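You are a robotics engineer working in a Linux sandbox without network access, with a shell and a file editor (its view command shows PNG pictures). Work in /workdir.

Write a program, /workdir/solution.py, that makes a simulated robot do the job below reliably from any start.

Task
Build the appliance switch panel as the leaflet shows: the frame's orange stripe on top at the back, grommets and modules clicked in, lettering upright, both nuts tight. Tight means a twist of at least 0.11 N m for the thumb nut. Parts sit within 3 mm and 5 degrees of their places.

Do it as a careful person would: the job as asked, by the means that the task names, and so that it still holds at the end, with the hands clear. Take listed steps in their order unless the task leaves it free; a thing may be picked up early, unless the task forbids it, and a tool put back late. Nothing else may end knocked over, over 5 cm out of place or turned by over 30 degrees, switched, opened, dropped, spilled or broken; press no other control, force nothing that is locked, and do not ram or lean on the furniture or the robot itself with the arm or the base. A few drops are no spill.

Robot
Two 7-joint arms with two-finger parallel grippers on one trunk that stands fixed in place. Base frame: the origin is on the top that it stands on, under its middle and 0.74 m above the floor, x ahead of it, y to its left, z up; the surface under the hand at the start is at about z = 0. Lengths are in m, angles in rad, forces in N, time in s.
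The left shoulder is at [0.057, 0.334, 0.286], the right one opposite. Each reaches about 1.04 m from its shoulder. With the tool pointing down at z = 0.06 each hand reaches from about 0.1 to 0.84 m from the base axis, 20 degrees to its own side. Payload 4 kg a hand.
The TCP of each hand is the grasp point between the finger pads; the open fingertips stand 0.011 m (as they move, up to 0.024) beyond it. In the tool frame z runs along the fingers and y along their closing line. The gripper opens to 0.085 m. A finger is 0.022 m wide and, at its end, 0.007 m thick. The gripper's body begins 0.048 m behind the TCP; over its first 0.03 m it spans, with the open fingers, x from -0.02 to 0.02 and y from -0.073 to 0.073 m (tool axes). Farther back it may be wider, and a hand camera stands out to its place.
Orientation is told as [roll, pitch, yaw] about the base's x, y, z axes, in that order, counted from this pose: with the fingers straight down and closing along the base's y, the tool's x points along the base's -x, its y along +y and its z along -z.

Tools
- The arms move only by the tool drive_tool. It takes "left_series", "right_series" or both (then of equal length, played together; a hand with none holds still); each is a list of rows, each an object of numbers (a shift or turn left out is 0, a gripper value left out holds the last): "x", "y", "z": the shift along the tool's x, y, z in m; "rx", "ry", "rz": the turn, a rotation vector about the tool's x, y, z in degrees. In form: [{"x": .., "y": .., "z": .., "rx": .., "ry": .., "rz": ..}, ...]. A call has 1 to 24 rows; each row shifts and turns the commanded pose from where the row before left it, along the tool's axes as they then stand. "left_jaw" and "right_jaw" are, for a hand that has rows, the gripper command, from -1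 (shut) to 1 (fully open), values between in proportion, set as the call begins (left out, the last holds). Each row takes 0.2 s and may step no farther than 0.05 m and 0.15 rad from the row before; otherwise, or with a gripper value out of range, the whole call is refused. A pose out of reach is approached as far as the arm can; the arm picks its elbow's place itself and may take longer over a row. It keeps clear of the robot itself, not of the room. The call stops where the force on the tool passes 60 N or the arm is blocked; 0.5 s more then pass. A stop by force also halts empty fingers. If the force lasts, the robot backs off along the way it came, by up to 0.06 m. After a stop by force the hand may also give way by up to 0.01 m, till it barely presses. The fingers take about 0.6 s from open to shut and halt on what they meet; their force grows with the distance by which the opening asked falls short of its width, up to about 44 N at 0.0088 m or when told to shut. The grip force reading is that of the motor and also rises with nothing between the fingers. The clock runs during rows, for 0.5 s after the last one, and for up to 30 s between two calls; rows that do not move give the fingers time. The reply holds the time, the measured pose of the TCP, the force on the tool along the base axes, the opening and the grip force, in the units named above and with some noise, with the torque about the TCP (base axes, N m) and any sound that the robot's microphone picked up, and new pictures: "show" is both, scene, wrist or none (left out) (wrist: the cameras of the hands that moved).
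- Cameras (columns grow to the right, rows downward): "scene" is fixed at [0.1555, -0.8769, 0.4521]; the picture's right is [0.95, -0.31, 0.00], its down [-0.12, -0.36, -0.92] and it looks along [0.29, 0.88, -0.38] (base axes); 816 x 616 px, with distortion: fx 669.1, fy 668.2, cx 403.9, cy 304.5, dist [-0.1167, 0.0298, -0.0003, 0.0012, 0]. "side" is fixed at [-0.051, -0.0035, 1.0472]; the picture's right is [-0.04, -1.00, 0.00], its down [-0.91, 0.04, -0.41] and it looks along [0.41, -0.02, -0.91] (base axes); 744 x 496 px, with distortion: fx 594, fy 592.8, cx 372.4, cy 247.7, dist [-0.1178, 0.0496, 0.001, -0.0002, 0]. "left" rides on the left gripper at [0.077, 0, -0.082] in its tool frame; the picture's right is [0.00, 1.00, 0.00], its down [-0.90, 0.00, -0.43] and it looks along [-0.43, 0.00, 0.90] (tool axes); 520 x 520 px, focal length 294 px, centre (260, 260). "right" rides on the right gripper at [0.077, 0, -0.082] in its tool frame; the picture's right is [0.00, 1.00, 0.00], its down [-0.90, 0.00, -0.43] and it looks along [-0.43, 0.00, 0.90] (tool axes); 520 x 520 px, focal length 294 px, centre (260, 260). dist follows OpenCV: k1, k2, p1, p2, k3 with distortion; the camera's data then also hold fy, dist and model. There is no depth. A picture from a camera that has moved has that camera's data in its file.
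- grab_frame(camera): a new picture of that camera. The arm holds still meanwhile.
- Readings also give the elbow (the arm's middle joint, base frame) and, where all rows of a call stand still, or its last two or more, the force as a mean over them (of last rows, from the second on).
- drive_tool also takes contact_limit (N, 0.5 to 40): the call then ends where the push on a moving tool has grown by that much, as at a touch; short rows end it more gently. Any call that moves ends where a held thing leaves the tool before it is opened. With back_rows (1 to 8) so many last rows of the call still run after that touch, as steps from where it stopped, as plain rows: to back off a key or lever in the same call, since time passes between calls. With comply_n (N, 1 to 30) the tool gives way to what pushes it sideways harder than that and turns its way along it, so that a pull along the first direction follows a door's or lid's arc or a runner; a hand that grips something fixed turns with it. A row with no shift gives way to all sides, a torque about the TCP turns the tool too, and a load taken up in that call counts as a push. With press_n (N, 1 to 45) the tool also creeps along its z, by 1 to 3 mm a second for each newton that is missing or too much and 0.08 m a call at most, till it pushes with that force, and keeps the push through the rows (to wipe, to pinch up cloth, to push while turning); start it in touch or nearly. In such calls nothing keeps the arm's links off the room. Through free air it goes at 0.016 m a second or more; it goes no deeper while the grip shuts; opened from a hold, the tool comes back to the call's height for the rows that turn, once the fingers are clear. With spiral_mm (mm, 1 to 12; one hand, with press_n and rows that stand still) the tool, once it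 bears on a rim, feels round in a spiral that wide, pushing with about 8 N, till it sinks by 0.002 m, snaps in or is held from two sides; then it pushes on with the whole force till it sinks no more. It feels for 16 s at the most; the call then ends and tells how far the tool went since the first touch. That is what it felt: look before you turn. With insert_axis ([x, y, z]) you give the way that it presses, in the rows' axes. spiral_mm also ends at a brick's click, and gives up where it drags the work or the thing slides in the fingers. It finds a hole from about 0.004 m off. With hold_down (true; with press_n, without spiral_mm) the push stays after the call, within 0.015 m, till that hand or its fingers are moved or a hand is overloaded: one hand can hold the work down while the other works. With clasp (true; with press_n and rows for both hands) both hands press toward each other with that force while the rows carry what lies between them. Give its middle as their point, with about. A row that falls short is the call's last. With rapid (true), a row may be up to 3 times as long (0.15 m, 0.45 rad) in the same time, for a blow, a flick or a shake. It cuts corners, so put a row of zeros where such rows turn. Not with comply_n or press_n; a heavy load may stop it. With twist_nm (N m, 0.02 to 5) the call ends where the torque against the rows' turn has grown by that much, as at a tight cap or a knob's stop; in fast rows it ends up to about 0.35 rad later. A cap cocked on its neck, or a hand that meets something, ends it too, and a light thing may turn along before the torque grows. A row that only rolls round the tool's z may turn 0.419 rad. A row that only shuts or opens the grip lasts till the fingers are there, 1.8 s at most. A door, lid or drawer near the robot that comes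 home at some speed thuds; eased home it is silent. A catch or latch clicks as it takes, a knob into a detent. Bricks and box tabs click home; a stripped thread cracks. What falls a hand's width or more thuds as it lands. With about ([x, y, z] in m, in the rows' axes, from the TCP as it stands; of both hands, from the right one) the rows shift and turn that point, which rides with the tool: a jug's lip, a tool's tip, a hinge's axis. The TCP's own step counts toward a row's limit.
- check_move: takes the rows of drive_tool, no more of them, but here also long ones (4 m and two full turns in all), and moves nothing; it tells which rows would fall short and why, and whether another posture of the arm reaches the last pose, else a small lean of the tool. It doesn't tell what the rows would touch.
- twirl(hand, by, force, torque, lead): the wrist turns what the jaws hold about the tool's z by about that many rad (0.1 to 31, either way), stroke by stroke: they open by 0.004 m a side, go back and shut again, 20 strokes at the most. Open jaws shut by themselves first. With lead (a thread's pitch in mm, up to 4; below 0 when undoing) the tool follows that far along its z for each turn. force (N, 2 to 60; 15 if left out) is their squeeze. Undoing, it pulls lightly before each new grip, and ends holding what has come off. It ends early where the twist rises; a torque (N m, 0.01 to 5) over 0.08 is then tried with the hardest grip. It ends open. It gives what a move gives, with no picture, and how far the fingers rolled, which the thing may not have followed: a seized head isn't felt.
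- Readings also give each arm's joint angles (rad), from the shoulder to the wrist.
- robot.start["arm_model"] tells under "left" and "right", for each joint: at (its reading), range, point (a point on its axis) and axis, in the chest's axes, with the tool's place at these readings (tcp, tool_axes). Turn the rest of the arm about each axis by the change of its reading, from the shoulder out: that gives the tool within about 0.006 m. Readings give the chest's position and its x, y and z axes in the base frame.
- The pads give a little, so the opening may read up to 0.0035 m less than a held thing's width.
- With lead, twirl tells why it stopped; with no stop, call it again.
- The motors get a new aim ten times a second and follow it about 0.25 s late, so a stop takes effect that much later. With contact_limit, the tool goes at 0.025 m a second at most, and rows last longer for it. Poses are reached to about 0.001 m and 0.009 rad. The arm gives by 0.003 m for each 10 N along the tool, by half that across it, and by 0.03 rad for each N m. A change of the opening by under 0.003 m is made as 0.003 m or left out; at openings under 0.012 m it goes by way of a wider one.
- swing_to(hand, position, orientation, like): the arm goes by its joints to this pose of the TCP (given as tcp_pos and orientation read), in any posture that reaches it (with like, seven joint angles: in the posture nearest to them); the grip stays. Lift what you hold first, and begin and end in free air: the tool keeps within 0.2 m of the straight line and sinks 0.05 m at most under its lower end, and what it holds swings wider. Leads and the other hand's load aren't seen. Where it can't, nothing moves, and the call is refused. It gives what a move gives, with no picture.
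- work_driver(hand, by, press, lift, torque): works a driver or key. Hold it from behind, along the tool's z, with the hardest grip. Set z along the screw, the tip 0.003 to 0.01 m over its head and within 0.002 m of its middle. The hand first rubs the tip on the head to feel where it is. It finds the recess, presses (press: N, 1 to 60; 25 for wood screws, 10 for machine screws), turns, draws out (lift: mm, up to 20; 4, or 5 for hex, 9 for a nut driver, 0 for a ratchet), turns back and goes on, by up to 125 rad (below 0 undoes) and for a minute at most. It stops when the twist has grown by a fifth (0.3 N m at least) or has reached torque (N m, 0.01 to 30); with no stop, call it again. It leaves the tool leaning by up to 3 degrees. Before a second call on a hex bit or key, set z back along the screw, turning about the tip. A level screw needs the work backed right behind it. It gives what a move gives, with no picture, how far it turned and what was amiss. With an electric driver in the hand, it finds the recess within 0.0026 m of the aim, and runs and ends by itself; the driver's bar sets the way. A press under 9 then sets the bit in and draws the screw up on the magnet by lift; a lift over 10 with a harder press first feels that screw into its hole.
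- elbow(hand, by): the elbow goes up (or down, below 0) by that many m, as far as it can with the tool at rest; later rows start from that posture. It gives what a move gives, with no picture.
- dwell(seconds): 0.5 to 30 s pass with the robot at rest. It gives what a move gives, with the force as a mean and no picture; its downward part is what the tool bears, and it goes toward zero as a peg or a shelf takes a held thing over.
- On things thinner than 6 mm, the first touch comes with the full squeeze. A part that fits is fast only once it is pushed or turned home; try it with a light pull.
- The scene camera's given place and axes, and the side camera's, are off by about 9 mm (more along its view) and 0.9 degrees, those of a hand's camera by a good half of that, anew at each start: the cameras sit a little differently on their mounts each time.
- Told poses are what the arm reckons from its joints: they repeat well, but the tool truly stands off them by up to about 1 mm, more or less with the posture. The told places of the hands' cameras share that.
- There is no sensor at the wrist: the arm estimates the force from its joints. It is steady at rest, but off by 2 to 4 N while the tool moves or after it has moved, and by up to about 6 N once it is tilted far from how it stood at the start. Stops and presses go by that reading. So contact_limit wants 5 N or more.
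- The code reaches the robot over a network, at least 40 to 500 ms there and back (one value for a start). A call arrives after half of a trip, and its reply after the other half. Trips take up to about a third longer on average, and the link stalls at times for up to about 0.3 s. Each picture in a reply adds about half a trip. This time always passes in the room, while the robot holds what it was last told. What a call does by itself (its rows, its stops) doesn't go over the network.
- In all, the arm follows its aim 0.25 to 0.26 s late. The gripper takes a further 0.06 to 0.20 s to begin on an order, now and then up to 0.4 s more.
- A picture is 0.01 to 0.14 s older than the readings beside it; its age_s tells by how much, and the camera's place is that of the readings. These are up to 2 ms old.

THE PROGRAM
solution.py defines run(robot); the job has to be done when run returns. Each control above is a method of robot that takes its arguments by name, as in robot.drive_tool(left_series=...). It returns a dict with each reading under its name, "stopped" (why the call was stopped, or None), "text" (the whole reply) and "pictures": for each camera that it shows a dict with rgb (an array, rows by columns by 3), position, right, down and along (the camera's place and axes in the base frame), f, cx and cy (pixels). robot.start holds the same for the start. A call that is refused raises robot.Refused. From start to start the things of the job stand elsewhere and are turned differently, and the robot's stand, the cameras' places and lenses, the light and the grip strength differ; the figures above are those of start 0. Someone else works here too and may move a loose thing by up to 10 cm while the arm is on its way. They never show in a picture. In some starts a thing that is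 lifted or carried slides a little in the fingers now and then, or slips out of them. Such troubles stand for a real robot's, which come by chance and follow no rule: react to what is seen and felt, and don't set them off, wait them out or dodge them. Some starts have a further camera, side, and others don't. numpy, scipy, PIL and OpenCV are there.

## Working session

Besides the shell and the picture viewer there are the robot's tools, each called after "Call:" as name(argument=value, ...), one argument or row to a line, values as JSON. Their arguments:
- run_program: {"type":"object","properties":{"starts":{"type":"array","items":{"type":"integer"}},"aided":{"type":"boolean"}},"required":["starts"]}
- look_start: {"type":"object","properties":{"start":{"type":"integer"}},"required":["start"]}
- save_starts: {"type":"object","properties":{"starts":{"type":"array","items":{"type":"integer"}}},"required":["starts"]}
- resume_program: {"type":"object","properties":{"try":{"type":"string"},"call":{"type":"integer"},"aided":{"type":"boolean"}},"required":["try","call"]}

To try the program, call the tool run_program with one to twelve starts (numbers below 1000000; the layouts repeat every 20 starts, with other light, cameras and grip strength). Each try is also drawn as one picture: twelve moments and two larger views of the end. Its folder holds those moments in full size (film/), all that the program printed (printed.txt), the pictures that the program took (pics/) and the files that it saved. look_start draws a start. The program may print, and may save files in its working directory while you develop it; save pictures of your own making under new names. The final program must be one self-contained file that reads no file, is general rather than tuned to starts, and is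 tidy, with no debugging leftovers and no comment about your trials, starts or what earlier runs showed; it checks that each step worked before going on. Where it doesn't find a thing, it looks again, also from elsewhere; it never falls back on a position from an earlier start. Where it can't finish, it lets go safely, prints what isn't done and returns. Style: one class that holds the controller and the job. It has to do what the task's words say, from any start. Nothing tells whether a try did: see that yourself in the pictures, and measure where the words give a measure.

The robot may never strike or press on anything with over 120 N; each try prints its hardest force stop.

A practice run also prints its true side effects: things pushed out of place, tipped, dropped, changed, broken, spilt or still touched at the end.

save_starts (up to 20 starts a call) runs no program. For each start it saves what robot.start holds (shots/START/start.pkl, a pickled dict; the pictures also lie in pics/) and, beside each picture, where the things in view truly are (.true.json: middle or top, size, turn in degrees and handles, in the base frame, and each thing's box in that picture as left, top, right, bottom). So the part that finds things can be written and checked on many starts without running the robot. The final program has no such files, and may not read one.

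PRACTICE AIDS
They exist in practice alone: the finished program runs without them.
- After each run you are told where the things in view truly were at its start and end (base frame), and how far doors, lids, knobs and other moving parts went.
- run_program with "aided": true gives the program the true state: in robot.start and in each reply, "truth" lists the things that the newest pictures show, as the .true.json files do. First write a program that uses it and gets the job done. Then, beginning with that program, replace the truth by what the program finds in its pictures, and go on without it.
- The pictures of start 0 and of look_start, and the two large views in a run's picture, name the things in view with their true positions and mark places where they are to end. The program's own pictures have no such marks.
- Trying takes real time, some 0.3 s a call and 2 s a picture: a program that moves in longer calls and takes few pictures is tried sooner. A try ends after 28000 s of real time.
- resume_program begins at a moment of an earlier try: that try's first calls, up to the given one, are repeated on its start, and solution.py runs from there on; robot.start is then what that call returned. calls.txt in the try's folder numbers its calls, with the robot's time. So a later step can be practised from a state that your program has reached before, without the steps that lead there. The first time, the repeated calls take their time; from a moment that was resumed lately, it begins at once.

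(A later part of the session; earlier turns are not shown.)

```bash
cd /workdir; cat src/5_*.py src/6_*.py
```

```text
class Setback(Exception):
    """A step went wrong and may be tried again."""


class PanelBuilder:
    """Holds the controller of both arms, what is known of the bench, and the job."""

    def __init__(self, robot):
        self.robot, self.reading, self.heard = robot, robot.start, ''
        self.arms = {hand: arm_of(robot.start, hand) for hand in HANDS}
        self.told_mount = {hand: inverse(self.tool(hand)) @ self.told_camera(robot.start['pictures'][hand])
                           for hand in HANDS}
        self.mount, self.panel, self.bench_tint = dict(self.told_mount), {}, {}
        self.fixtures = np.vstack([MAST] + [boxes(pose(arm.shoulder), [(-48, 48, -48, 48, -arm.shoulder[2], 50)])
                                            for arm in self.arms.values()])
        self.wall, self.leaflet = boxes(pose(), []), boxes(pose(), [])
        self.free = np.zeros(BENCH_GRID.shape[:2], bool)
        self.parts, self.fitted, self.held, self.lost = [], [], None, None
        self.rests, self.refused, self.landings, self.parked = [], [], [], set()
        self.shifts = {hand: cycle((0, 0.5, -0.3, 0.25)) for hand in HANDS}

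    # ------------------------------------------------------------ readings

    def tool(self, hand):
        axes = Rotation.from_euler('xyz', self.reading[hand + '_orientation']).as_matrix() @ np.diag([-1, 1, -1])
        return pose(1000 * np.array(self.reading[hand + '_tcp_pos']), axes)

    def gap(self, hand):
        return 1000 * self.reading[hand + '_gripper_width']

    def stance(self, hand):
        return stance(self.arms[hand], np.array(self.reading[hand + '_joint angles']))

    def roll(self, hand):
        return self.arms[hand].senses[6] * self.reading[hand + '_joint angles'][6]

    @staticmethod
    def told_camera(picture):
        axes = np.stack([picture['right'], picture['down'], picture['along']], 1)
        return pose(1000 * np.array(picture['position']), Rotation.from_matrix(axes).as_matrix())

    def note(self, reply):
        """Keeps the readings and sounds of a reply, and gives why its call was stopped."""
        self.reading = reply
        self.heard += str(reply.get('heard') or '')
        return reply['stopped']

    # ------------------------------------------------------------ room and reach

    def obstacles(self, but=None):
        """All that stands on the bench."""
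        known = [self.room_of(part) for part in self.parts + self.fitted if part is not but]
        return np.vstack([self.fixtures, self.leaflet] + known)

    @staticmethod
    def room_of(part):
        return boxes(part.where, SHAPES[part.kind].span)

    def load(self, tool):
        """The room that the held part takes with the hand in a pose."""
        return boxes(tool @ inverse(self.held.grip), SHAPES[self.held.kind].pieces) if self.held else boxes(tool, [])

    def body(self, tool, gap):
        return np.vstack([hand_boxes(tool, gap), self.load(tool)])

    def other_arm(self, hand):
        """The room that the arm takes which is not this hand's."""
        other = HANDS[hand == 'left']
        return np.vstack([link_boxes(*self.stance(other).joints), hand_boxes(self.tool(other), self.gap(other))])

    def leeway(self, joints, body, other):
        """The room that an arm has to spare toward the mast, the wall, the leaflet and the other arm."""
        middles = np.linspace(joints[:2], joints[1:], 14).reshape(-1, 3)
        gaps = distances(middles, np.vstack([MAST, self.wall, self.leaflet])).min(1).reshape(-1, 2) - LINK_RADII
        return min(gaps.min() - 12, clearance(np.vstack([link_boxes(*joints), body]), other) - 12)

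    def has_room(self, hand, where, spare=4):
        """Whether an arm has room for a pose of its hand, once the other one is parked."""
        upper_arm = boxes(pose(self.arms[HANDS[hand == 'left']].shoulder), [(-70, 70, -70, 70, 0, UPPER_ARM)])
        return self.leeway(posture(self.arms[hand], where).joints, hand_boxes(where, WIDEST), upper_arm) > spare

    def strain(self, hand, where):
        """How awkward a pose is for an arm: 0 at ease, inf out of reach."""
        arm = posture(self.arms[hand], where)
        if not (NEAREST <= arm.reach <= FARTHEST and arm.bend < 1.95 and abs(arm.roll) < 2.97):
            return np.inf
        if any(one == hand and within(where, failed, 30, 0.3) for one, failed in self.refused):
            return 40
        return (max(290 - arm.reach, arm.reach - 640, 0) / 40 + max(0.45 - arm.bend, arm.bend - 1.75, 0) * 6
                + max(abs(arm.roll) - 2.6, 0) * 4)

    # ------------------------------------------------------------ routes

    def paths(self, hand, goal, gap):
        """Yields free ways for a hand up, round and down to a pose: direct ones first, then with the arm drawn in."""
        arm, start, room = self.arms[hand], self.tool(hand), np.vstack([self.obstacles(), self.wall])
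        rolls = self.roll(hand), posture(arm, goal).roll
        change = rolls[1] - rolls[0]
        for laps, widest in product((0, -np.sign(change)), (None, 420, 300, 190)):
            for height in (58, 108, 160, 220, 285):
                ends = [lifted(where, max(height - lowest(self.body(where, gap)), 0)) for where in (start, goal)]
                first, last = (to_polar(arm, where) for where in ends)
                last[3] = first[3] + change + wrapped(last[3] - first[3] - change) + 2 * np.pi * laps
                drawn = [(min(end[0], widest), end[1], height + 50, end[3] - roll + np.clip(roll, -2, 2), 0, 0)
                         for end, roll in zip((first, last), rolls) if widest]
                stops = [first, *drawn, last]
                across = [where for pair in zip(stops, stops[1:]) for where in arc(arm, *pair)]
                bodies = (self.body(where, gap) for where in ends[:1] + across[:-1])
                if keeps_clear(min(lowest(body) - 25, clearance(body, room) - 12) for body in bodies):
                    yield [ends[0], *across[:-1], across[-1] if apart(ends[1], goal)[0] > 20 else goal, goal]
                    break

    def rehearse(self, hand, path):
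        """Follows a path with the arm's model, and gives its legs, or None where the arm would not get through.

        A leg is a run of poses, and may end in a swing that brings a drifting arm back to its plain stance.
        """
        arm, other, room = self.arms[hand], self.other_arm(hand), np.vstack([self.obstacles(), self.wall])
        stances, legs = [self.stance(hand)], [Record(poses=[], swing=None)]

        def is_free(now):
            body = self.body(now.tool, self.gap(hand))
            return min(lowest(body) - 25, clearance(body, room) - 15, self.leeway(now.joints, body, other)) > 0

        steps = steps_along(self.tool(hand), path)
        for where in steps:
            last, plain = stances[-1], plain_stance(arm, where)
            now = tracked(arm, last, where)
            drift = np.abs(plain.angles - now.angles)
            if drift[:6].max() > 0.6 and drift.max() < 3.3 and plain.spare > 0.05 and where is not steps[-1]:
                between = [stance(arm, angles) for angles in np.linspace(last.angles, plain.angles, int(5 * drift.max()))]
                if all(is_free(one) and apart(one.tool, where)[0] < 130 for one in between):
                    stances.append(plain)
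                    legs[-1].swing = plain
                    legs.append(Record(poses=[], swing=None))
                    continue
            if now.spare < -0.3 or np.abs(now.angles - last.angles).max() > 1.1 or apart(now.tool, where)[0] > 3:
                return None
            stances.append(now)
            legs[-1].poses.append(where)
        margins = (self.leeway(now.joints, self.body(now.tool, WIDEST), other) for now in stances)
        return legs if stances[-1].spare > 0.02 and keeps_clear(margins) else None

    def reaches(self, hand, path):
        """Asks the robot whether a hand can follow a path from where it is."""
        start = self.tool(hand)
        steps = steps_along(start, path or [start])
        rows = rows_along(start, steps[::-1][::len(steps) // 24 + 1][::-1])
        try:
            return 'fall short' not in self.robot.check_move(**{hand + '_series': rows})['text']
        except self.robot.Refused:
            return True

    # ------------------------------------------------------------ moves

    def play(self, hand, rows, gap=None, **options):
        """Plays rows, in as many calls as they need, and gives why they were stopped."""
        if gap is not None:
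            options[hand + '_jaw'] = float(np.clip(2 * gap / WIDEST - 1, -1, 1))
        for first in range(0, len(rows), 24):
            stopped = self.note(self.robot.drive_tool(**options, **{hand + '_series': rows[first:first + 24]}))
            self.check_load()
            if stopped:
                break
        return self.reading['stopped']

    def rows_to(self, hand, path):
        return rows_along(self.tool(hand), steps_along(self.tool(hand), path))

    def follow(self, hand, path, gap=None, **options):
        return self.play(hand, self.rows_to(hand, path), gap, **options)

    def rise(self, hand, height):
        self.follow(hand, [lifted(self.tool(hand), height)])

    def settle(self, hand, goal, tolerance=0.4):
        """Corrects the hand's pose until it reads as a goal nearby."""
        for _ in range(3):
            distance, angle = apart(self.tool(hand), goal)
            if distance < tolerance and angle < 0.02 * tolerance:
                break
            self.play(hand, self.rows_to(hand, [goal]) + [STILL])

    def set_gap(self, hand, gap):
        self.play(hand, [STILL] * 3, gap)

    def swing(self, hand, goal):
        """Takes an arm by its joints to a stance, and gives why that was stopped."""
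        orientation = Rotation.from_matrix(goal.tool[:3, :3] @ np.diag([-1, 1, -1])).as_euler('xyz')
        try:
            self.note(self.robot.swing_to(hand=hand, position=(goal.tool[:3, 3] / 1000).tolist(),
                                          orientation=orientation.tolist(), like=goal.angles.tolist()))
        except self.robot.Refused:
            return None
        self.check_load()
        return self.reading['stopped']

    def travel(self, hand, goal, gap=None):
        """Takes a hand through free air to a pose, with the other one out of the way. Tells whether it got there."""
        self.park(HANDS[hand == 'left'])
        self.parked.discard(hand)
        arrived = self.cross(hand, goal, gap)
        if not arrived:
            self.refused.append((hand, goal))
        return arrived

    def cross(self, hand, goal, gap=None):
        """Takes a hand to a pose by the first route that works, and plans anew where a later leg of it does not."""
        for _ in range(3):
            routes = (self.rehearse(hand, path) for path in self.paths(hand, goal, max(self.gap(hand), gap or 0)))
            legs = next((legs for legs in routes if legs and self.reaches(hand, legs[0].poses)), None)
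            if not legs:
                return False
            for leg in legs:
                if leg is not legs[0] and not self.reaches(hand, leg.poses):
                    break
                if leg.poses and self.follow(hand, leg.poses, gap) or leg.swing and self.swing(hand, leg.swing):
                    return False
            distance, angle = apart(self.tool(hand), goal)
            if distance < 12 and angle < 0.06:
                return True
        return False

    def parking_places(self, hand):
        """Poses of a hand on its own side that are well clear of the wall; none while the wall's place is unknown."""
        arm, roll = self.arms[hand], np.clip(self.roll(hand), -2, 2)
        places = [from_polar(arm, (370, angle * arm.side, 220, roll, 0, 0)) for angle in (1.5, 2.0, 2.4)]
        return [where for where in places
                if len(self.wall) and clearance(hand_boxes(where, WIDEST), self.wall, 100) > 90]

    def park(self, hand):
        if hand not in self.parked and any(self.cross(hand, where) for where in self.parking_places(hand)):
            self.parked.add(hand)

    def check_load(self):
        part = self.held
        if part and (self.gap(part.hand) < part.width - 6 or 'left the tool' in (self.reading['stopped'] or '')):
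            self.lose(part, self.tool(part.hand))
            raise Setback(f'the {part.kind} slipped out of the fingers')

    # ------------------------------------------------------------ looking

    def photo(self, hand):
        """A view from a hand's camera, with the hand at rest."""
        self.play(hand, [STILL], show='wrist')
        picture = self.reading['pictures'][hand]
        axes = self.told_camera(picture)[:3, :3] @ self.told_mount[hand][:3, :3].T
        return self.develop(hand, picture['rgb'], picture['f'], pose(self.tool(hand)[:3, 3], axes), self.gap(hand))

    def develop(self, hand, rgb, focal, tool, gap):
        """Makes a view of a picture: what the fingers hide in it, and its colours beside the bench's."""
        view = Record(hand=hand, rgb=np.float32(rgb), focal=focal, centre=(np.array(rgb.shape[1::-1]) - 1) / 2,
                      tool=tool, camera=tool @ self.mount[hand], likeness={}, blockers=np.zeros((0, 5, 3)))
        view.hidden = footprint(view, hand_boxes(tool, gap)[:7], 3 if hand in self.panel else 25)
        view.tints = tints(view.rgb)
        pixels, depth = project(view, BENCH_GRID[60:156:2, 45:255:2].reshape(-1, 3))
        covered = view.hidden | footprint(view, np.vstack([self.obstacles(), self.load(tool)]), 4)
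        sample = pick_from(view.tints, pixels[(depth > 1) & ~pick_from(covered, pixels, True)])
        if len(sample) > 150:
            self.bench_tint[hand] = np.median(sample, 0)
        view.bench = self.bench_tint.setdefault(hand, np.median(view.tints, (0, 1)))
        return view

    def viewpoint(self, hand, target, distance, heading, lean):
        """The hand's pose that puts a point in the part of the picture that is clear of the fingers."""
        axes = hand_axes(heading, lean)
        return pose(target - axes @ moved(self.mount[hand], distance * unit(np.array([0, -0.2, 1]))), axes)

    def look(self, hand, target, distance, headings, leans=(-0.23, -0.5, 0.1, -0.8)):
        """A view of a point from the best of some headings and leans, or None where none can be reached."""
        room, here = np.vstack([self.obstacles(), self.wall]), self.tool(hand)
        choices = []
        for rank, lean in enumerate(leans):
            for heading in headings:
                where = self.viewpoint(hand, target, distance, heading, lean)
                choices.append((self.strain(hand, where) + 1.5 * rank + 0.2 * apart(here, where)[1], where))
        choices.sort(key=lambda choice: choice[0])
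        fitting = [where for cost, where in choices if cost < 40 and self.has_room(hand, where)
                   and min(clearance(hand_boxes(where, WIDEST), room), lowest(hand_boxes(where, WIDEST))) > 20]
        for where in fitting[:3]:
            if self.travel(hand, where, WIDEST):
                return self.photo(hand)
        return None

    def find_box(self):
        """Finds the box from high above, and gives its pose with y toward the leaflet."""
        for hand, x, y in (('right', 340, 0), ('right', 300, -150), ('left', 300, 150), ('right', 450, -100)):
            target = np.array([x, y, 0.0])
            view = self.look(hand, target, 440, (QUARTER, -QUARTER, np.pi))
            best = view and max(candidates(view, 'box', target, spread=220), key=lambda found: found.edges)
            if best and best.edges > 0.55 and best.match > 0.5 and best.shown > 0.7:
                return facing_leaflet(levelled(best.where))
        raise RuntimeError('the box was not found')

    def look_round(self, hand, target, nearer=0):
        """Views of a point from all round, from other sides than the last time."""
        outward, side = bearing(target - self.arms[hand].shoulder), self.arms[hand].side
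        views, shift = [], next(self.shifts[hand])
        for offset, lean, distance in ROUND_TOUR:
            headings = outward - side * offset + shift + np.array([0, 0.4, -0.4])
            views.append(self.look(hand, target, distance - nearer, headings, (lean, lean / 2, -0.23)))
        return [view for view in views if view]

    def calibrate(self, hand, panel):
        """Views the box from all round, and fits its pose together with the seat of the hand's camera."""
        views = self.look_round(hand, panel[:3, 3] + 25 * Z)
        if not self.fit_mount(hand, views, panel):
            return []
        return [self.develop(hand, view.rgb, view.focal, view.tool, WIDEST) for view in views]

    def fit_mount(self, hand, views, panel):
        model = SHAPES['box']
        if len(views) < 3:
            return False
        found = [[box for height in (-8, 0, 8) for box in candidates(view, 'box', panel[:3, 3] + height * Z, spread=35)]
                 for view in views]

        def best_along(axis):
            return [max(some, key=lambda box: box.edges * (abs(box.where[:3, 0] @ axis) > 0.95)) for some in found]

        best = max(map(best_along, panel[:3, :2].T), key=lambda some: sum(box.edges for box in some))
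        panel = facing_leaflet(levelled(max(best, key=lambda box: box.edges).where))
        sightings = [(view, project(view, moved(facing_leaflet(box.where), model.corners))[0])
                     for view, box in zip(views, best) if box.edges > 0.5 and abs(box.where[:3, 0] @ panel[:3, 0]) > 0.95]
        if len(sightings) < 3:
            return False
        scales = np.array([[0.002, 0.002, 0.05, 10, 10, 0.4], [0.015, 0.015, 0.015, 6, 6, 8]])

        def misfit(twists):
            corners = moved(nudged(panel, twists[:6] * scales[0]), model.corners)
            errors = [twists]
            for view, pixels in sightings:
                view.camera = view.tool @ self.mount[hand] @ nudged(np.eye(4), twists[6:] * scales[1])
                errors.append((project(view, corners)[0] - pixels).ravel() / 8)
            return np.concatenate(errors)

        twists = least_squares(misfit, np.zeros(12)).x
        misfit(twists)
        views = [view for view, _ in sightings]
        panel = align(views, model, nudged(panel, twists[:6] * scales[0]), np.diag(scales[0]),
                      (3, 2, 1.5, 1, 1), np.diag(scales[1]))
        if np.median([edge_support(view, model, panel) for view in views]) < 0.55:
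            return False
        self.panel[hand], self.mount[hand] = panel, inverse(views[0].tool) @ views[0].camera
        return True
```

```bash
cd /workdir; cat src/7_*.py
```

```text
    # ------------------------------------------------------------ the map of the bench

    def survey(self):
        """Finds the box, calibrates both cameras on it and finds the parts."""
        panel = self.find_box()
        standing, views = self.fixtures, []
        self.furnish(standing, panel, 0, 80)
        for hand in HANDS[::-1]:
            some = self.calibrate(hand, panel) or self.calibrate(hand, panel)
            if not some:
                raise RuntimeError(f'the {hand} camera could not be matched with the box')
            views += some
        self.furnish(standing, self.panel['left'], self.leaflet_middle(views), 6)
        for view in views:
            self.observe(view)
        self.search(lambda: not any(map(self.missing, KEY_PAINT)))

    def furnish(self, standing, panel, middle, margin):
        """Puts the box, the leaflet and the wall on the map."""
        half = LEAFLET_WIDTH / 2 + margin
        self.fixtures, self.wall = np.vstack([standing, boxes(panel, BOX_ROOM)]), boxes(panel, WALL)
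        self.leaflet = boxes(panel @ SLOPE, [(middle - half, middle + half, 0, 150, 0, 330)])

    def leaflet_middle(self, views):
        """How far to the right of the box the leaflet stands."""
        xs = np.arange(-320, 321, 2.0)
        points = np.stack(np.meshgrid(xs, 0, np.arange(6, 90, 4.0), indexing='ij'), 3)[:, 0]
        paper = np.zeros(len(xs))
        for view in views:
            pixels, depth = project(view, moved(self.panel[view.hand] @ SLOPE, points))
            printed = np.maximum(likeness(view, WHITE), likeness(view, BRASS)) - likeness(view, BENCH)
            paper += (pick_from(printed * ~view.hidden, pixels) * (depth > 1)).sum(1)
        span = LEAFLET_WIDTH // 2 + 1
        return xs[np.convolve(paper, np.ones(span), 'valid').argmax() + span // 2]

    def missing(self, kind):
        """How many parts of a kind are neither fitted, nor held, nor on the map."""
        known = self.parts + self.fitted + [self.held] * bool(self.held)
        return sum(step[0] == kind for step in STEPS) - sum(part.kind == kind for part in known)

    def hands_for(self, target):
        """Both hands, the one first that has a point at the handier distance."""
        return sorted(HANDS, key=lambda hand: abs(np.linalg.norm(target - self.arms[hand].shoulder) - 400))

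    def sweep(self, found, targets, distance, headings):
        """Looks at points of the bench until a condition is met, and tells whether it is."""
        for target in targets:
            for hand in self.hands_for(target):
                if found():
                    return True
                view = self.look(hand, target, distance, bearing(self.panel[hand][:3, 0]) + np.array(headings))
                if view:
                    self.observe(view)
                    break
        return found()

    def lookouts(self):
        return list(moved(self.panel['left'], np.array(LOOKOUTS)))

    def search(self, found):
        """Looks over the bench, then once more from other sides, until a condition is met."""
        return any(self.sweep(found, self.lookouts(), *sweep) for sweep in SWEEPS)

    def recover(self, kind, spot):
        """Looks for a part that is not on the map: where it last was, all over the bench, and on top of other things."""
        def found():
            return self.missing(kind) <= 0

        centre = self.panel['left'][:3, 3]
        plates = [centre] + [part.where[:3, 3] * (1, 1, 0) for part in self.parts if part.kind in OUTLINES]
        for sweep in SWEEPS:
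            mistaken = [part.where[:3, 3] * (1, 1, 0) for part in self.parts
                        if part.kind in look_alikes(kind) and self.missing(part.kind) < 0]
            if (self.sweep(found, mistaken, 200, sweep[1])
                    or np.linalg.norm(spot - centre) > 130 and self.sweep(found, [spot], *sweep)
                    or self.hunt(kind, spot) or self.sweep(found, [spot] + self.lookouts(), *sweep)
                    or any(self.hunt(kind, at) for at in plates if np.linalg.norm(spot - at) > 100)):
                return
        raise RuntimeError(f'the {kind} was not found')

    def hunt(self, kind, spot):
        """Looks from all round for a part that may lie on other things and at any slant. Tells whether it is found."""
        tours = (self.look_round(hand, spot + 50 * Z, 45) for hand in self.hands_for(spot))
        views = next((views for views in tours if len(views) > 2), [])
        if not views:
            return False
        best = self.locate(views, kind, spot)
        if best.score > 0.46:
            part = self.new_part(best.found[0], perched=True)
            for view, found in zip(best.views, best.found):
                found.where = part.where
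                self.identify(view, part, found)
        return self.missing(kind) <= 0

    def locate(self, views, kind, spot):
        """The pose of a stray part that explains several views best."""
        ranked = []
        for where in self.hunches(views, kind, spot):
            ranked.append(self.triangulate(views, kind, where))
            if ranked[-1].score > 0.66:
                break
        ranked.sort(key=lambda one: -one.score)
        best = ranked[0]
        for start in ranked[:4] if kind not in OUTLINES else []:
            if start.score > max(0.3, best.score - 0.15):
                turned = (tumbled(kind, start.found[0].where, axis * k * np.pi / 4)
                          for axis in (X, Y, Z) for k in range(1, 8))
                best = best_of([best] + [self.triangulate(views, kind, where) for where in turned])
        return best

    def perches(self, view, kind):
        """Points on top of other things at which a view may show a part."""
        room, size = self.obstacles(), SHAPES[kind].radius
        tops = room[:, 0, 2] + half_heights(room)
        alike = [part for part in self.parts + self.fitted if KEY_PAINT[part.kind] == KEY_PAINT[kind]]
        taken = footprint(view, np.vstack([self.leaflet] + [self.room_of(part) for part in alike]))
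        for level in np.unique(np.rint(np.r_[0, tops[tops < 95]] / 6) * 6):
            for at in seeds(view, kind, level, taken)[:3]:
                if level == 0 or distances(at[None], room[np.abs(tops - level) <= 3]).min() < size:
                    yield at
        # A nut does not stand out from the cover by its colour.
        for cover in [part for part in alike if part.kind == 'cover' and view.camera[2, 2] < -0.93]:
            for x, y in product(np.linspace(-62, 62, 7), repeat=2):
                yield moved(cover.where, np.array([x, y, SHAPES['cover'].span[2, 1]]))

    def hunches(self, views, kind, spot):
        """Yields the poses that a stray part may have: in a seat of its kind, or near a spot on top of something."""
        yield from (lifted(seat, height) for seat in self.open_seats(kind) for height in (0, 5))
        tried = []
        for view in views:
            near = [at for at in self.perches(view, kind) if np.linalg.norm((at - spot)[:2]) < 170]
            for at, rests in product(near, [[FLAT]] if kind in OUTLINES else [RESTS[family(kind)], SLANTS]):
                for guess in guesses(view, kind, at, rests)[:5]:
                    for where in guess, align([view], SHAPES[kind], guess, ASKEW, (5, 3, 2, 1.5)):
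                        if self.is_free(kind, where) and not any(within(where, other, 4, 0.2) for other in tried):
                            tried.append(where)
                            yield where

    def open_seats(self, kind):
        """The poses that a part has in the seats of its sort that are still open, either way round."""
        seats = [self.panel['left'] @ pose(at) for one, at in STEPS[len(self.fitted):] if one in look_alikes(kind)]
        return [seat @ spin for seat in seats for spin in (np.eye(4), HALF_TURN)]

    def is_free(self, kind, where):
        """Whether no known thing is where a part would be in a pose."""
        if kind in OUTLINES or any(within(where, seat, 10, 0.2) for seat in self.open_seats(kind)):
            return True
        known = [boxes(part.where, SHAPES[part.kind].pieces) for part in self.parts + self.fitted]
        walls = boxes(self.panel['left'], BOX_WALLS)
        return clearance(core_of(kind, where), np.vstack([walls] + known)) > 0

    def triangulate(self, views, kind, where):
        """A part fitted freely to several views at once, and how well it explains them."""
        views = [self.unblocked(view, kind, where) for view in views]
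        where = align(views, SHAPES[kind], where, ASKEW, (6, 4, 3, 2, 1.5, 1, 1))
        found = [appraise(view, kind, where) for view in views]
        shown, edges, match = np.transpose([(one.shown, one.edges, one.match) for one in found])
        score = shown @ (edges + 0.5 * np.minimum(match - 0.7, 0)) / max(shown.sum(), 1.5)
        return Record(views=views, found=found, score=score * self.is_free(kind, where))

    def forget(self, part):
        self.parts = [other for other in self.parts if other is not part]

    def lose(self, part, where):
        """Notes that a part has to be looked for, beginning at a pose."""
        self.forget(part)
        self.held, self.lost = None, Record(kind=part.kind, spot=where[:3, 3] * (1, 1, 0))

    def observe(self, view, but=None):
        """Brings the map up to date with a view."""
        for part in [part for part in self.parts if part is not but]:
            self.review(view, part)
        for kind in KEY_PAINT:
            if any(self.missing(other) > 0 for other in look_alikes(kind)):
                self.discover(view, kind)
        pixels, depth = project(view, BENCH_GRID)
        self.free |= (pick_from(likeness(view, BENCH) * ~view.hidden, pixels) > 0.6) & (depth > 1) & (depth < 450)

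    def unblocked(self, view, kind, where, but=None):
        """A view that is aware of all the things in front of a part."""
        return behind(view, np.vstack([self.obstacles(but), self.load(view.tool)]), SHAPES[kind], where)

    def review(self, view, part, closely=False):
        """Checks a part of the map against a view, and tells whether it was seen."""
        model = SHAPES[part.kind]
        middle = moved(part.where, model.middle)
        pixel, depth = project(view, middle)
        if not 60 < depth < 430 or np.abs(pixel - view.centre).max() > view.centre[0]:
            return False
        view = self.unblocked(view, part.kind, part.where, part)
        expected = appraise(view, part.kind, part.where)
        if expected.shown < (0.35 if part.kind in OUTLINES else 0.6):
            return False
        found = refit(view, part.kind, part.where)
        if part.perched:
            found.sound = found.edges > 0.42 and found.match > 0.35
        elif not found.sound or closely and part.kind not in OUTLINES:
            at = middle * (1, 1, 0) + resting_level(part.kind) * Z
            others = [other for other in candidates(view, part.kind, at) if other.score > found.score + 0.03
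                      and np.linalg.norm(other.middle - middle) < 0.8 * model.radius + 8 and other.shown > 0.5]
            found = best_of([found] + others)
            # A faint outline will do for a part that is seen from close by where it was expected.
            found.sound |= closely and found.match > 0.65 and found.merit > 0.3 and within(found.where, part.where, 5, 0.2)
        if not found.sound:
            part.doubts += (expected.shown > 0.8) * (2 if found.match < 0.4 and found.edges < 0.5 else 0.5)
            if part.doubts > 1:
                self.forget(part)
            return False
        distance, angle = apart(found.where, part.where)
        if found.depth < part.depth * 1.1 or closely or distance > 5 and found.shown > 0.85:
            part.where, part.depth = found.where, found.depth
            part.sense *= angle < 0.5
        part.doubts = 0
        self.identify(view, part, found)
        return True

    def discover(self, view, kind):
        """Adds the parts of a kind that a view shows and the map lacks."""
        taken = footprint(view, np.vstack([self.obstacles(), self.load(view.tool)]), 1)
        for at in seeds(view, kind, resting_level(kind), taken)[:2 if kind in OUTLINES else 6]:
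            if project(view, at)[1] > 430 or np.linalg.norm(at - self.panel[view.hand][:3, 3]) > 620:
                continue
            clear = self.unblocked(view, kind, pose(at))
            found = best_of(candidates(clear, kind, at))
            if found and found.sound and found.shown > (0.7 if kind in OUTLINES else 0.8):
                clear_cut = kind not in ROUND or found.merit > ROUND_MERIT
                if clear_cut and clearance(core_of(kind, found.where), self.obstacles()) > 0:
                    self.identify(clear, self.new_part(found), found)

    def new_part(self, found, perched=False):
        self.parts.append(Record(kind=found.kind, where=found.where, depth=found.depth, perched=perched, doubts=0,
                                 sense=0, votes=dict.fromkeys(look_alikes(found.kind), 0) | {found.kind: 0.01}))
        return self.parts[-1]

    @staticmethod
    def identify(view, part, found):
        """Adds what a view says about a part's colour and about which way round it is."""
        weight = (150 / found.depth) ** 2
        if len(found.head) > 30:
            for kind in part.votes:
                like = pick_from(likeness(view, KEY_PAINT[kind]), found.head).mean()
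                shiny = kind == 'fuse module' and dark_headed(view, found.where)
                part.votes['black rocker' if shiny else kind] += like * weight * min(len(found.head) / 400, 1)
            part.kind = max(part.votes, key=part.votes.get)
        if part.kind in HANDED:
            same, other = (appraise(view, part.kind, where).score for where in (found.where, found.where @ HALF_TURN))
            part.sense += (same - other) * weight
            if part.sense < 0:
                part.where, part.sense = part.where @ HALF_TURN, -part.sense
```

```bash
cd /workdir; cat src/8_*.py
```

```text
    # ------------------------------------------------------------ planning

    def crowding(self, hand, tool, width, room, spare=4):
        """How cramped the way down to a pose is for the open hand: 0 with room to spare, inf where it is blocked."""
        if lowest(hand_boxes(tool, width + PLAY)) < 0.3:
            return np.inf
        if not (self.has_room(hand, tool, spare) and self.has_room(hand, lifted(tool, 75), spare)):
            return np.inf
        least = min(clearance(hand_boxes(lifted(tool, height), width + PLAY), room, 8) for height in (0, 25, 50, 75))
        return (8 - least) * 0.4 if least > 1 else 20 - 4 * least if least > -3 else np.inf

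    @staticmethod
    def hover(kind, tool):
        """The pose over a grip from which the part is looked at."""
        return lifted(tool, 110 if kind in OUTLINES else 75)

    def approach(self, hand, kind, at, grip):
        """The easier way round for a held part to wait over its seat, as its strain, the turn and the hand's pose."""
        ways = []
        for spin in spins(kind):
            seated = self.panel[hand] @ pose(at) @ spin @ grip
            waiting = lifted(seated, (108 if kind == 'cover' else 97) - at[2])
            ways.append((self.strain(hand, seated) + self.strain(hand, waiting), spin, waiting))
        return min(ways, key=lambda way: way[0] + 0.1 * apart(way[2], self.tool(hand))[1])

    def plans(self, part, at, rough):
        """The ways to take up a part: to fit it at once, to stand it better first, or just to get it free.

        Their costs leave out the crowding and the place to set it down; the latter will cost no less than ahead.
        """
        kind, up, angles = part.kind, part.where[2, :3], [0]
        if kind in ROUND:
            angles = np.radians(range(0, 180, 30)) if abs(up[2]) > 0.93 else [bearing(up)]
        for angle in angles:
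            where = part.where @ pose(axes=turn(angle * Z))
            grips = [('fit', *grip) for grip in seat_grips(kind) if up[2] > 0.93 and at]
            if kind not in OUTLINES:
                grips += [('stand', *grip) for grip in waist_grips(kind, where)]
                grips += [('free', *grip) for grip in rough_grips(kind, where) if rough and angle == angles[0]]
            for aim, grip, width, cost in grips:
                tool = where @ grip
                ahead = 9 * (aim == 'stand' and not can_rest(kind, FLAT, grip, width))
                for hand in HANDS:
                    total = cost + self.strain(hand, tool) + self.strain(hand, self.hover(kind, tool))
                    total += 0.7 * (hand in self.parked) + (self.approach(hand, kind, at, grip)[0] if aim == 'fit' else 7)
                    if total < np.inf:
                        yield Record(part=part, hand=hand, aim=aim, grip=grip, width=width, tool=tool,
                                     cost=total, ahead=ahead)

    def best_plan(self, parts, at, rough=False):
        """The cheapest plan for any of some parts, or one of endless cost."""
        best = Record(cost=np.inf)
        plans = [plan for part in parts for plan in self.plans(part, at, rough)]
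        for plan in sorted(plans, key=lambda plan: plan.cost + plan.ahead):
            if plan.cost + plan.ahead + 1 > best.cost:
                break
            plan.cost += self.crowding(plan.hand, plan.tool, plan.width, self.obstacles(plan.part))
            if plan.cost + plan.ahead + 1 < best.cost:
                plan.cost += self.landing(plan.hand, plan.part, plan.grip, plan.width)[0] if plan.aim == 'stand' else 0
                best = min(best, plan, key=lambda plan: plan.cost)
        return best

    def choose(self, kind, at):
        """The next thing to take up for a step: a part of its kind, or one that is in the way of it."""
        known = self.parts
        wanted = [part for part in known if part.kind == kind]
        wanted = [part for part in wanted if part.perched] or wanted
        best = self.best_plan(wanted, at)
        for other in known if best.cost > 25 else []:
            if other.kind not in OUTLINES and any(0 < apart(other.where, part.where)[0] < 120 for part in wanted):
                self.parts = [part for part in known if part is not other]
                freed = self.best_plan([part for part in wanted if part is not other], at)
                self.parts = known
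                clearing = self.best_plan([other], None) if freed.cost + 10 < best.cost else None
                if clearing and clearing.cost < 25:
                    return clearing
        if best.cost > 35:
            best = self.best_plan(wanted, at, rough=True)
        if best.cost == np.inf:
            raise RuntimeError(f'no hand can take the {kind}')
        return best

    def spots(self, hand, part):
        """Clear places on the bench from which a hand can take a part straight down, each with its cost."""
        size = 31 if part.kind in OUTLINES else 13
        clear = cv2.erode(np.uint8(self.free), np.ones((size, size), np.uint8), borderValue=0)
        room, panel, found = self.obstacles(part), self.panel[hand][:3, 3], []
        posts = [0 * Z] + [arm.shoulder for arm in self.arms.values()]
        for spot in BENCH_GRID[::7, ::7][clear[::7, ::7] > 0]:
            if np.linalg.norm(spot - panel) < 400 and all(np.linalg.norm(spot - at) > 150 for at in self.rests):
                tool = pose(spot + 50 * Z, hand_axes(bearing(spot - self.arms[hand].shoulder) + QUARTER))
                cost = self.strain(hand, tool) + np.linalg.norm(spot - (panel + part.where[:3, 3]) / 2) / 300
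                cost += sum(max(250 - np.hypot(*(spot - post)[:2]), 0) for post in posts) / 25
                cost += sum(np.linalg.norm(spot - at) < 60 for at in self.landings)
                spare = clearance(boxes(pose(spot), [(-2.8 * size, 2.8 * size) * 2 + (0, 150)]), room)
                if cost < 9 and spare > 5:
                    found.append((cost + (30 - spare) / 40, spot))
        return sorted(found, key=lambda entry: entry[0])[:50]

    def landing(self, hand, part, grip, width):
        """The cost and the pose of the best way to set a part down, with the grip that is to follow in mind."""
        kind, room, spots, choices = part.kind, self.obstacles(part), self.spots(hand, part), []
        for down in {(side * x, side * y, z) for x, y, z in RESTS.get(family(kind), [FLAT]) for side in (1, -1)}:
            if down[2] > 0.5 or not can_rest(kind, down, grip, width):
                continue
            turned = [laid(SHAPES[kind], down, angle, np.zeros(3)) for angle in np.radians(range(0, 360, 20))]
            sequels = list(seat_grips(kind)) if down == FLAT else [
                sequel for sequel in waist_grips(kind, turned[0]) if can_rest(kind, FLAT, *sequel[:2])]
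            for spot_cost, spot in spots:
                for where in (pose(spot) @ where for where in turned):
                    tool = where @ grip
                    cost = spot_cost + 9 * (down != FLAT) + 2 * (1 + tool[2, 2]) + self.strain(hand, tool)
                    if cost < np.inf:
                        cost += self.strain(hand, lifted(tool, 60)) + 0.2 * apart(tool, part.where @ grip)[1]
                        choices.append((cost, where, sequels))
        best = np.inf, None
        for cost, where, sequels in sorted(choices, key=lambda choice: choice[0])[:500]:
            if cost + 1 > best[0]:
                break
            cost += self.prospect(where, sequels, room)
            if cost < best[0] and self.crowding(hand, where @ grip, width + 10, room) == 0:
                best = cost, where
        return best

    def prospect(self, where, grips, room):
        """The cost of the best of some grips on a part that lay in a pose."""
        ways = [(cost + self.strain(hand, where @ grip), hand, where @ grip, width)
                for grip, width, cost in grips for hand in HANDS]
        ways = sorted((way for way in ways if way[0] < 20), key=lambda way: way[0])[:2]
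        return min((cost + self.strain(hand, lifted(tool, 75)) + self.crowding(hand, tool, width, room, spare=16)
                    for cost, hand, tool, width in ways), default=np.inf)

    # ------------------------------------------------------------ taking up and setting down

    def pick(self, plan, at):
        """Looks at a part from close by and takes it up, and gives what the grip is then good for."""
        hand, part, kind = plan.hand, plan.part, plan.part.kind
        hover = self.hover(kind, plan.tool)

        def setback(reason):
            self.refused.append((hand, hover))
            return Setback(reason)

        if not self.travel(hand, hover, plan.width + PLAY):
            raise setback(f'the {hand} hand found no way to the {kind}')
        view = self.photo(hand)
        if not self.review(view, part, closely=True):
            self.lose(part, plan.tool)
            self.observe(view)
            raise setback(f'the {kind} was not where it had been seen')
        self.observe(view, but=part)
        alike = [other for other in self.plans(part, at, plan.aim == 'free') if within(other.tool, plan.tool, 25, 0.3)
                 and (other.hand, other.aim) == (hand, plan.aim) and abs(other.width - plan.width) < 4]
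        for other in alike:
            other.cost += other.ahead + 9 * apart(other.tool, plan.tool)[1]
            other.cost += self.crowding(hand, other.tool, other.width, self.obstacles(part), spare=0)
        plan = min(alike, key=lambda other: other.cost, default=None)
        if part.kind != kind or not plan or plan.cost == np.inf:
            raise Setback(f'the {kind} looked different from close by')
        if not self.reaches(hand, [lifted(plan.tool, 45), plan.tool]):
            raise setback(f'the {hand} hand cannot reach down to the {kind}')
        if self.follow(hand, [lifted(plan.tool, 45)]) or self.follow(hand, [plan.tool], contact_limit=10):
            raise setback(f'the fingers met something on the way to the {kind}')
        self.settle(hand, plan.tool)
        self.set_gap(hand, 0)
        squarely = -4.5 < self.gap(hand) - plan.width < 2 and plan.aim != 'free'
        anyhow = self.gap(hand) > 9 and kind not in OUTLINES and (part.perched or plan.aim == 'free')
        if not (squarely or anyhow):
            self.set_gap(hand, max(self.gap(hand), plan.width) + PLAY)
            self.lose(part, plan.tool)
            raise Setback(f'the fingers did not close on the {kind} as they should')
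        self.forget(part)
        if kind in OUTLINES and not part.perched:
            self.rests.append(part.where[:3, 3])
        self.held, part.hand, part.grip = part, hand, plan.grip
        part.width = plan.width if squarely else self.gap(hand)
        return plan.aim if squarely else 'free'

    def inspect(self):
        """Looks how the held part sits between the pads, and gives the view."""
        part = self.held
        view = self.photo(part.hand)
        model, where = SHAPES[part.kind], view.tool @ inverse(part.grip)
        firm = pad_freedom(view.tool, where, part.width)
        # The outline of a grommet is too round to tell a tilt by.
        loose = firm * np.array([[1.5], [0.3 if part.kind == 'grommet' else 4], [1], [3], [1.2], [3]])

        def support(where):
            return edge_support(view, model, where)

        best = align([view], model, where, firm, (3, 2, 1.5, 1, 1))
        tried = [align([view], model, where, loose, (5, 3, 2))]
        if support(best) < 0.62:
            tried += [align([view], model, nudged(where, (0, tilt, 0, across, 0, along) @ loose), loose, (5, 3, 2))
                      for tilt in (0, -3, 3, -6, 6) for across in (0, -1.5, 1.5) for along in (0, -3, 3, 6)]
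        slid = align([view], model, max(tried, key=support), loose, (2, 1.5, 1, 1))
        if support(slid) > support(best) + 0.09:
            best = slid
        found = appraise(view, part.kind, best)
        if found.edges > 0.4:
            part.where = best
            self.identify(view, part, found)
            part.grip = inverse(part.where) @ view.tool
        return view

    def set_down(self):
        """Sets the held part down on a clear place, as well as its grip allows."""
        part, hand = self.held, self.held.hand
        for _ in range(5):
            where = self.landing(hand, part, part.grip, part.width)[1]
            if where is None:
                break
            if not self.travel(hand, lifted(where @ part.grip, 60)):
                continue
            view = self.inspect()
            self.observe(view)
            where = min((where, where @ HALF_TURN), key=lambda where: apart(where @ part.grip, view.tool)[1])
            goal = where @ part.grip
            if lowest(hand_boxes(goal, part.width)) < 0:
                continue
            if clearance(self.body(goal, part.width + PLAY), self.obstacles()) < 3 or not self.reaches(hand, [goal]):
                self.refused.append((hand, view.tool))
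                continue
            self.touch_down(goal)
            self.landings.append(where[:3, 3])
            part.where, part.perched, part.depth, part.doubts = where, False, np.inf, 0
            self.parts.append(part)
            return
        self.let_go()

    def let_go(self):
        """Lowers the held part to the bench as it hangs, and leaves it to settle and be found again."""
        part, hand = self.held, self.held.hand
        heading = split_axes(self.tool(hand)[:3, :3])[1]
        goals = [pose(spot, hand_axes(heading + spin)) for _, spot in self.spots(hand, part)[:20:4] for spin in (0, 2, -2)]
        goals = [lifted(goal, 1.5 - lowest(self.body(goal, part.width))) for goal in goals]
        for goal in goals:
            if self.crowding(hand, goal, part.width, self.obstacles()) < 2 and self.travel(hand, lifted(goal, 60)):
                self.touch_down(goal)
                self.lose(part, goal)
                return
        raise RuntimeError(f'no place was found to set the {part.kind} down')

    def touch_down(self, goal):
        hand = self.held.hand
        if not self.follow(hand, [lifted(goal, 12)], contact_limit=15):
            self.follow(hand, [lifted(goal, -1.5)], contact_limit=8)
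        self.release(60)

    def release(self, height):
        part, self.held = self.held, None
        self.set_gap(part.hand, part.width + 7)
        self.rise(part.hand, height)
```

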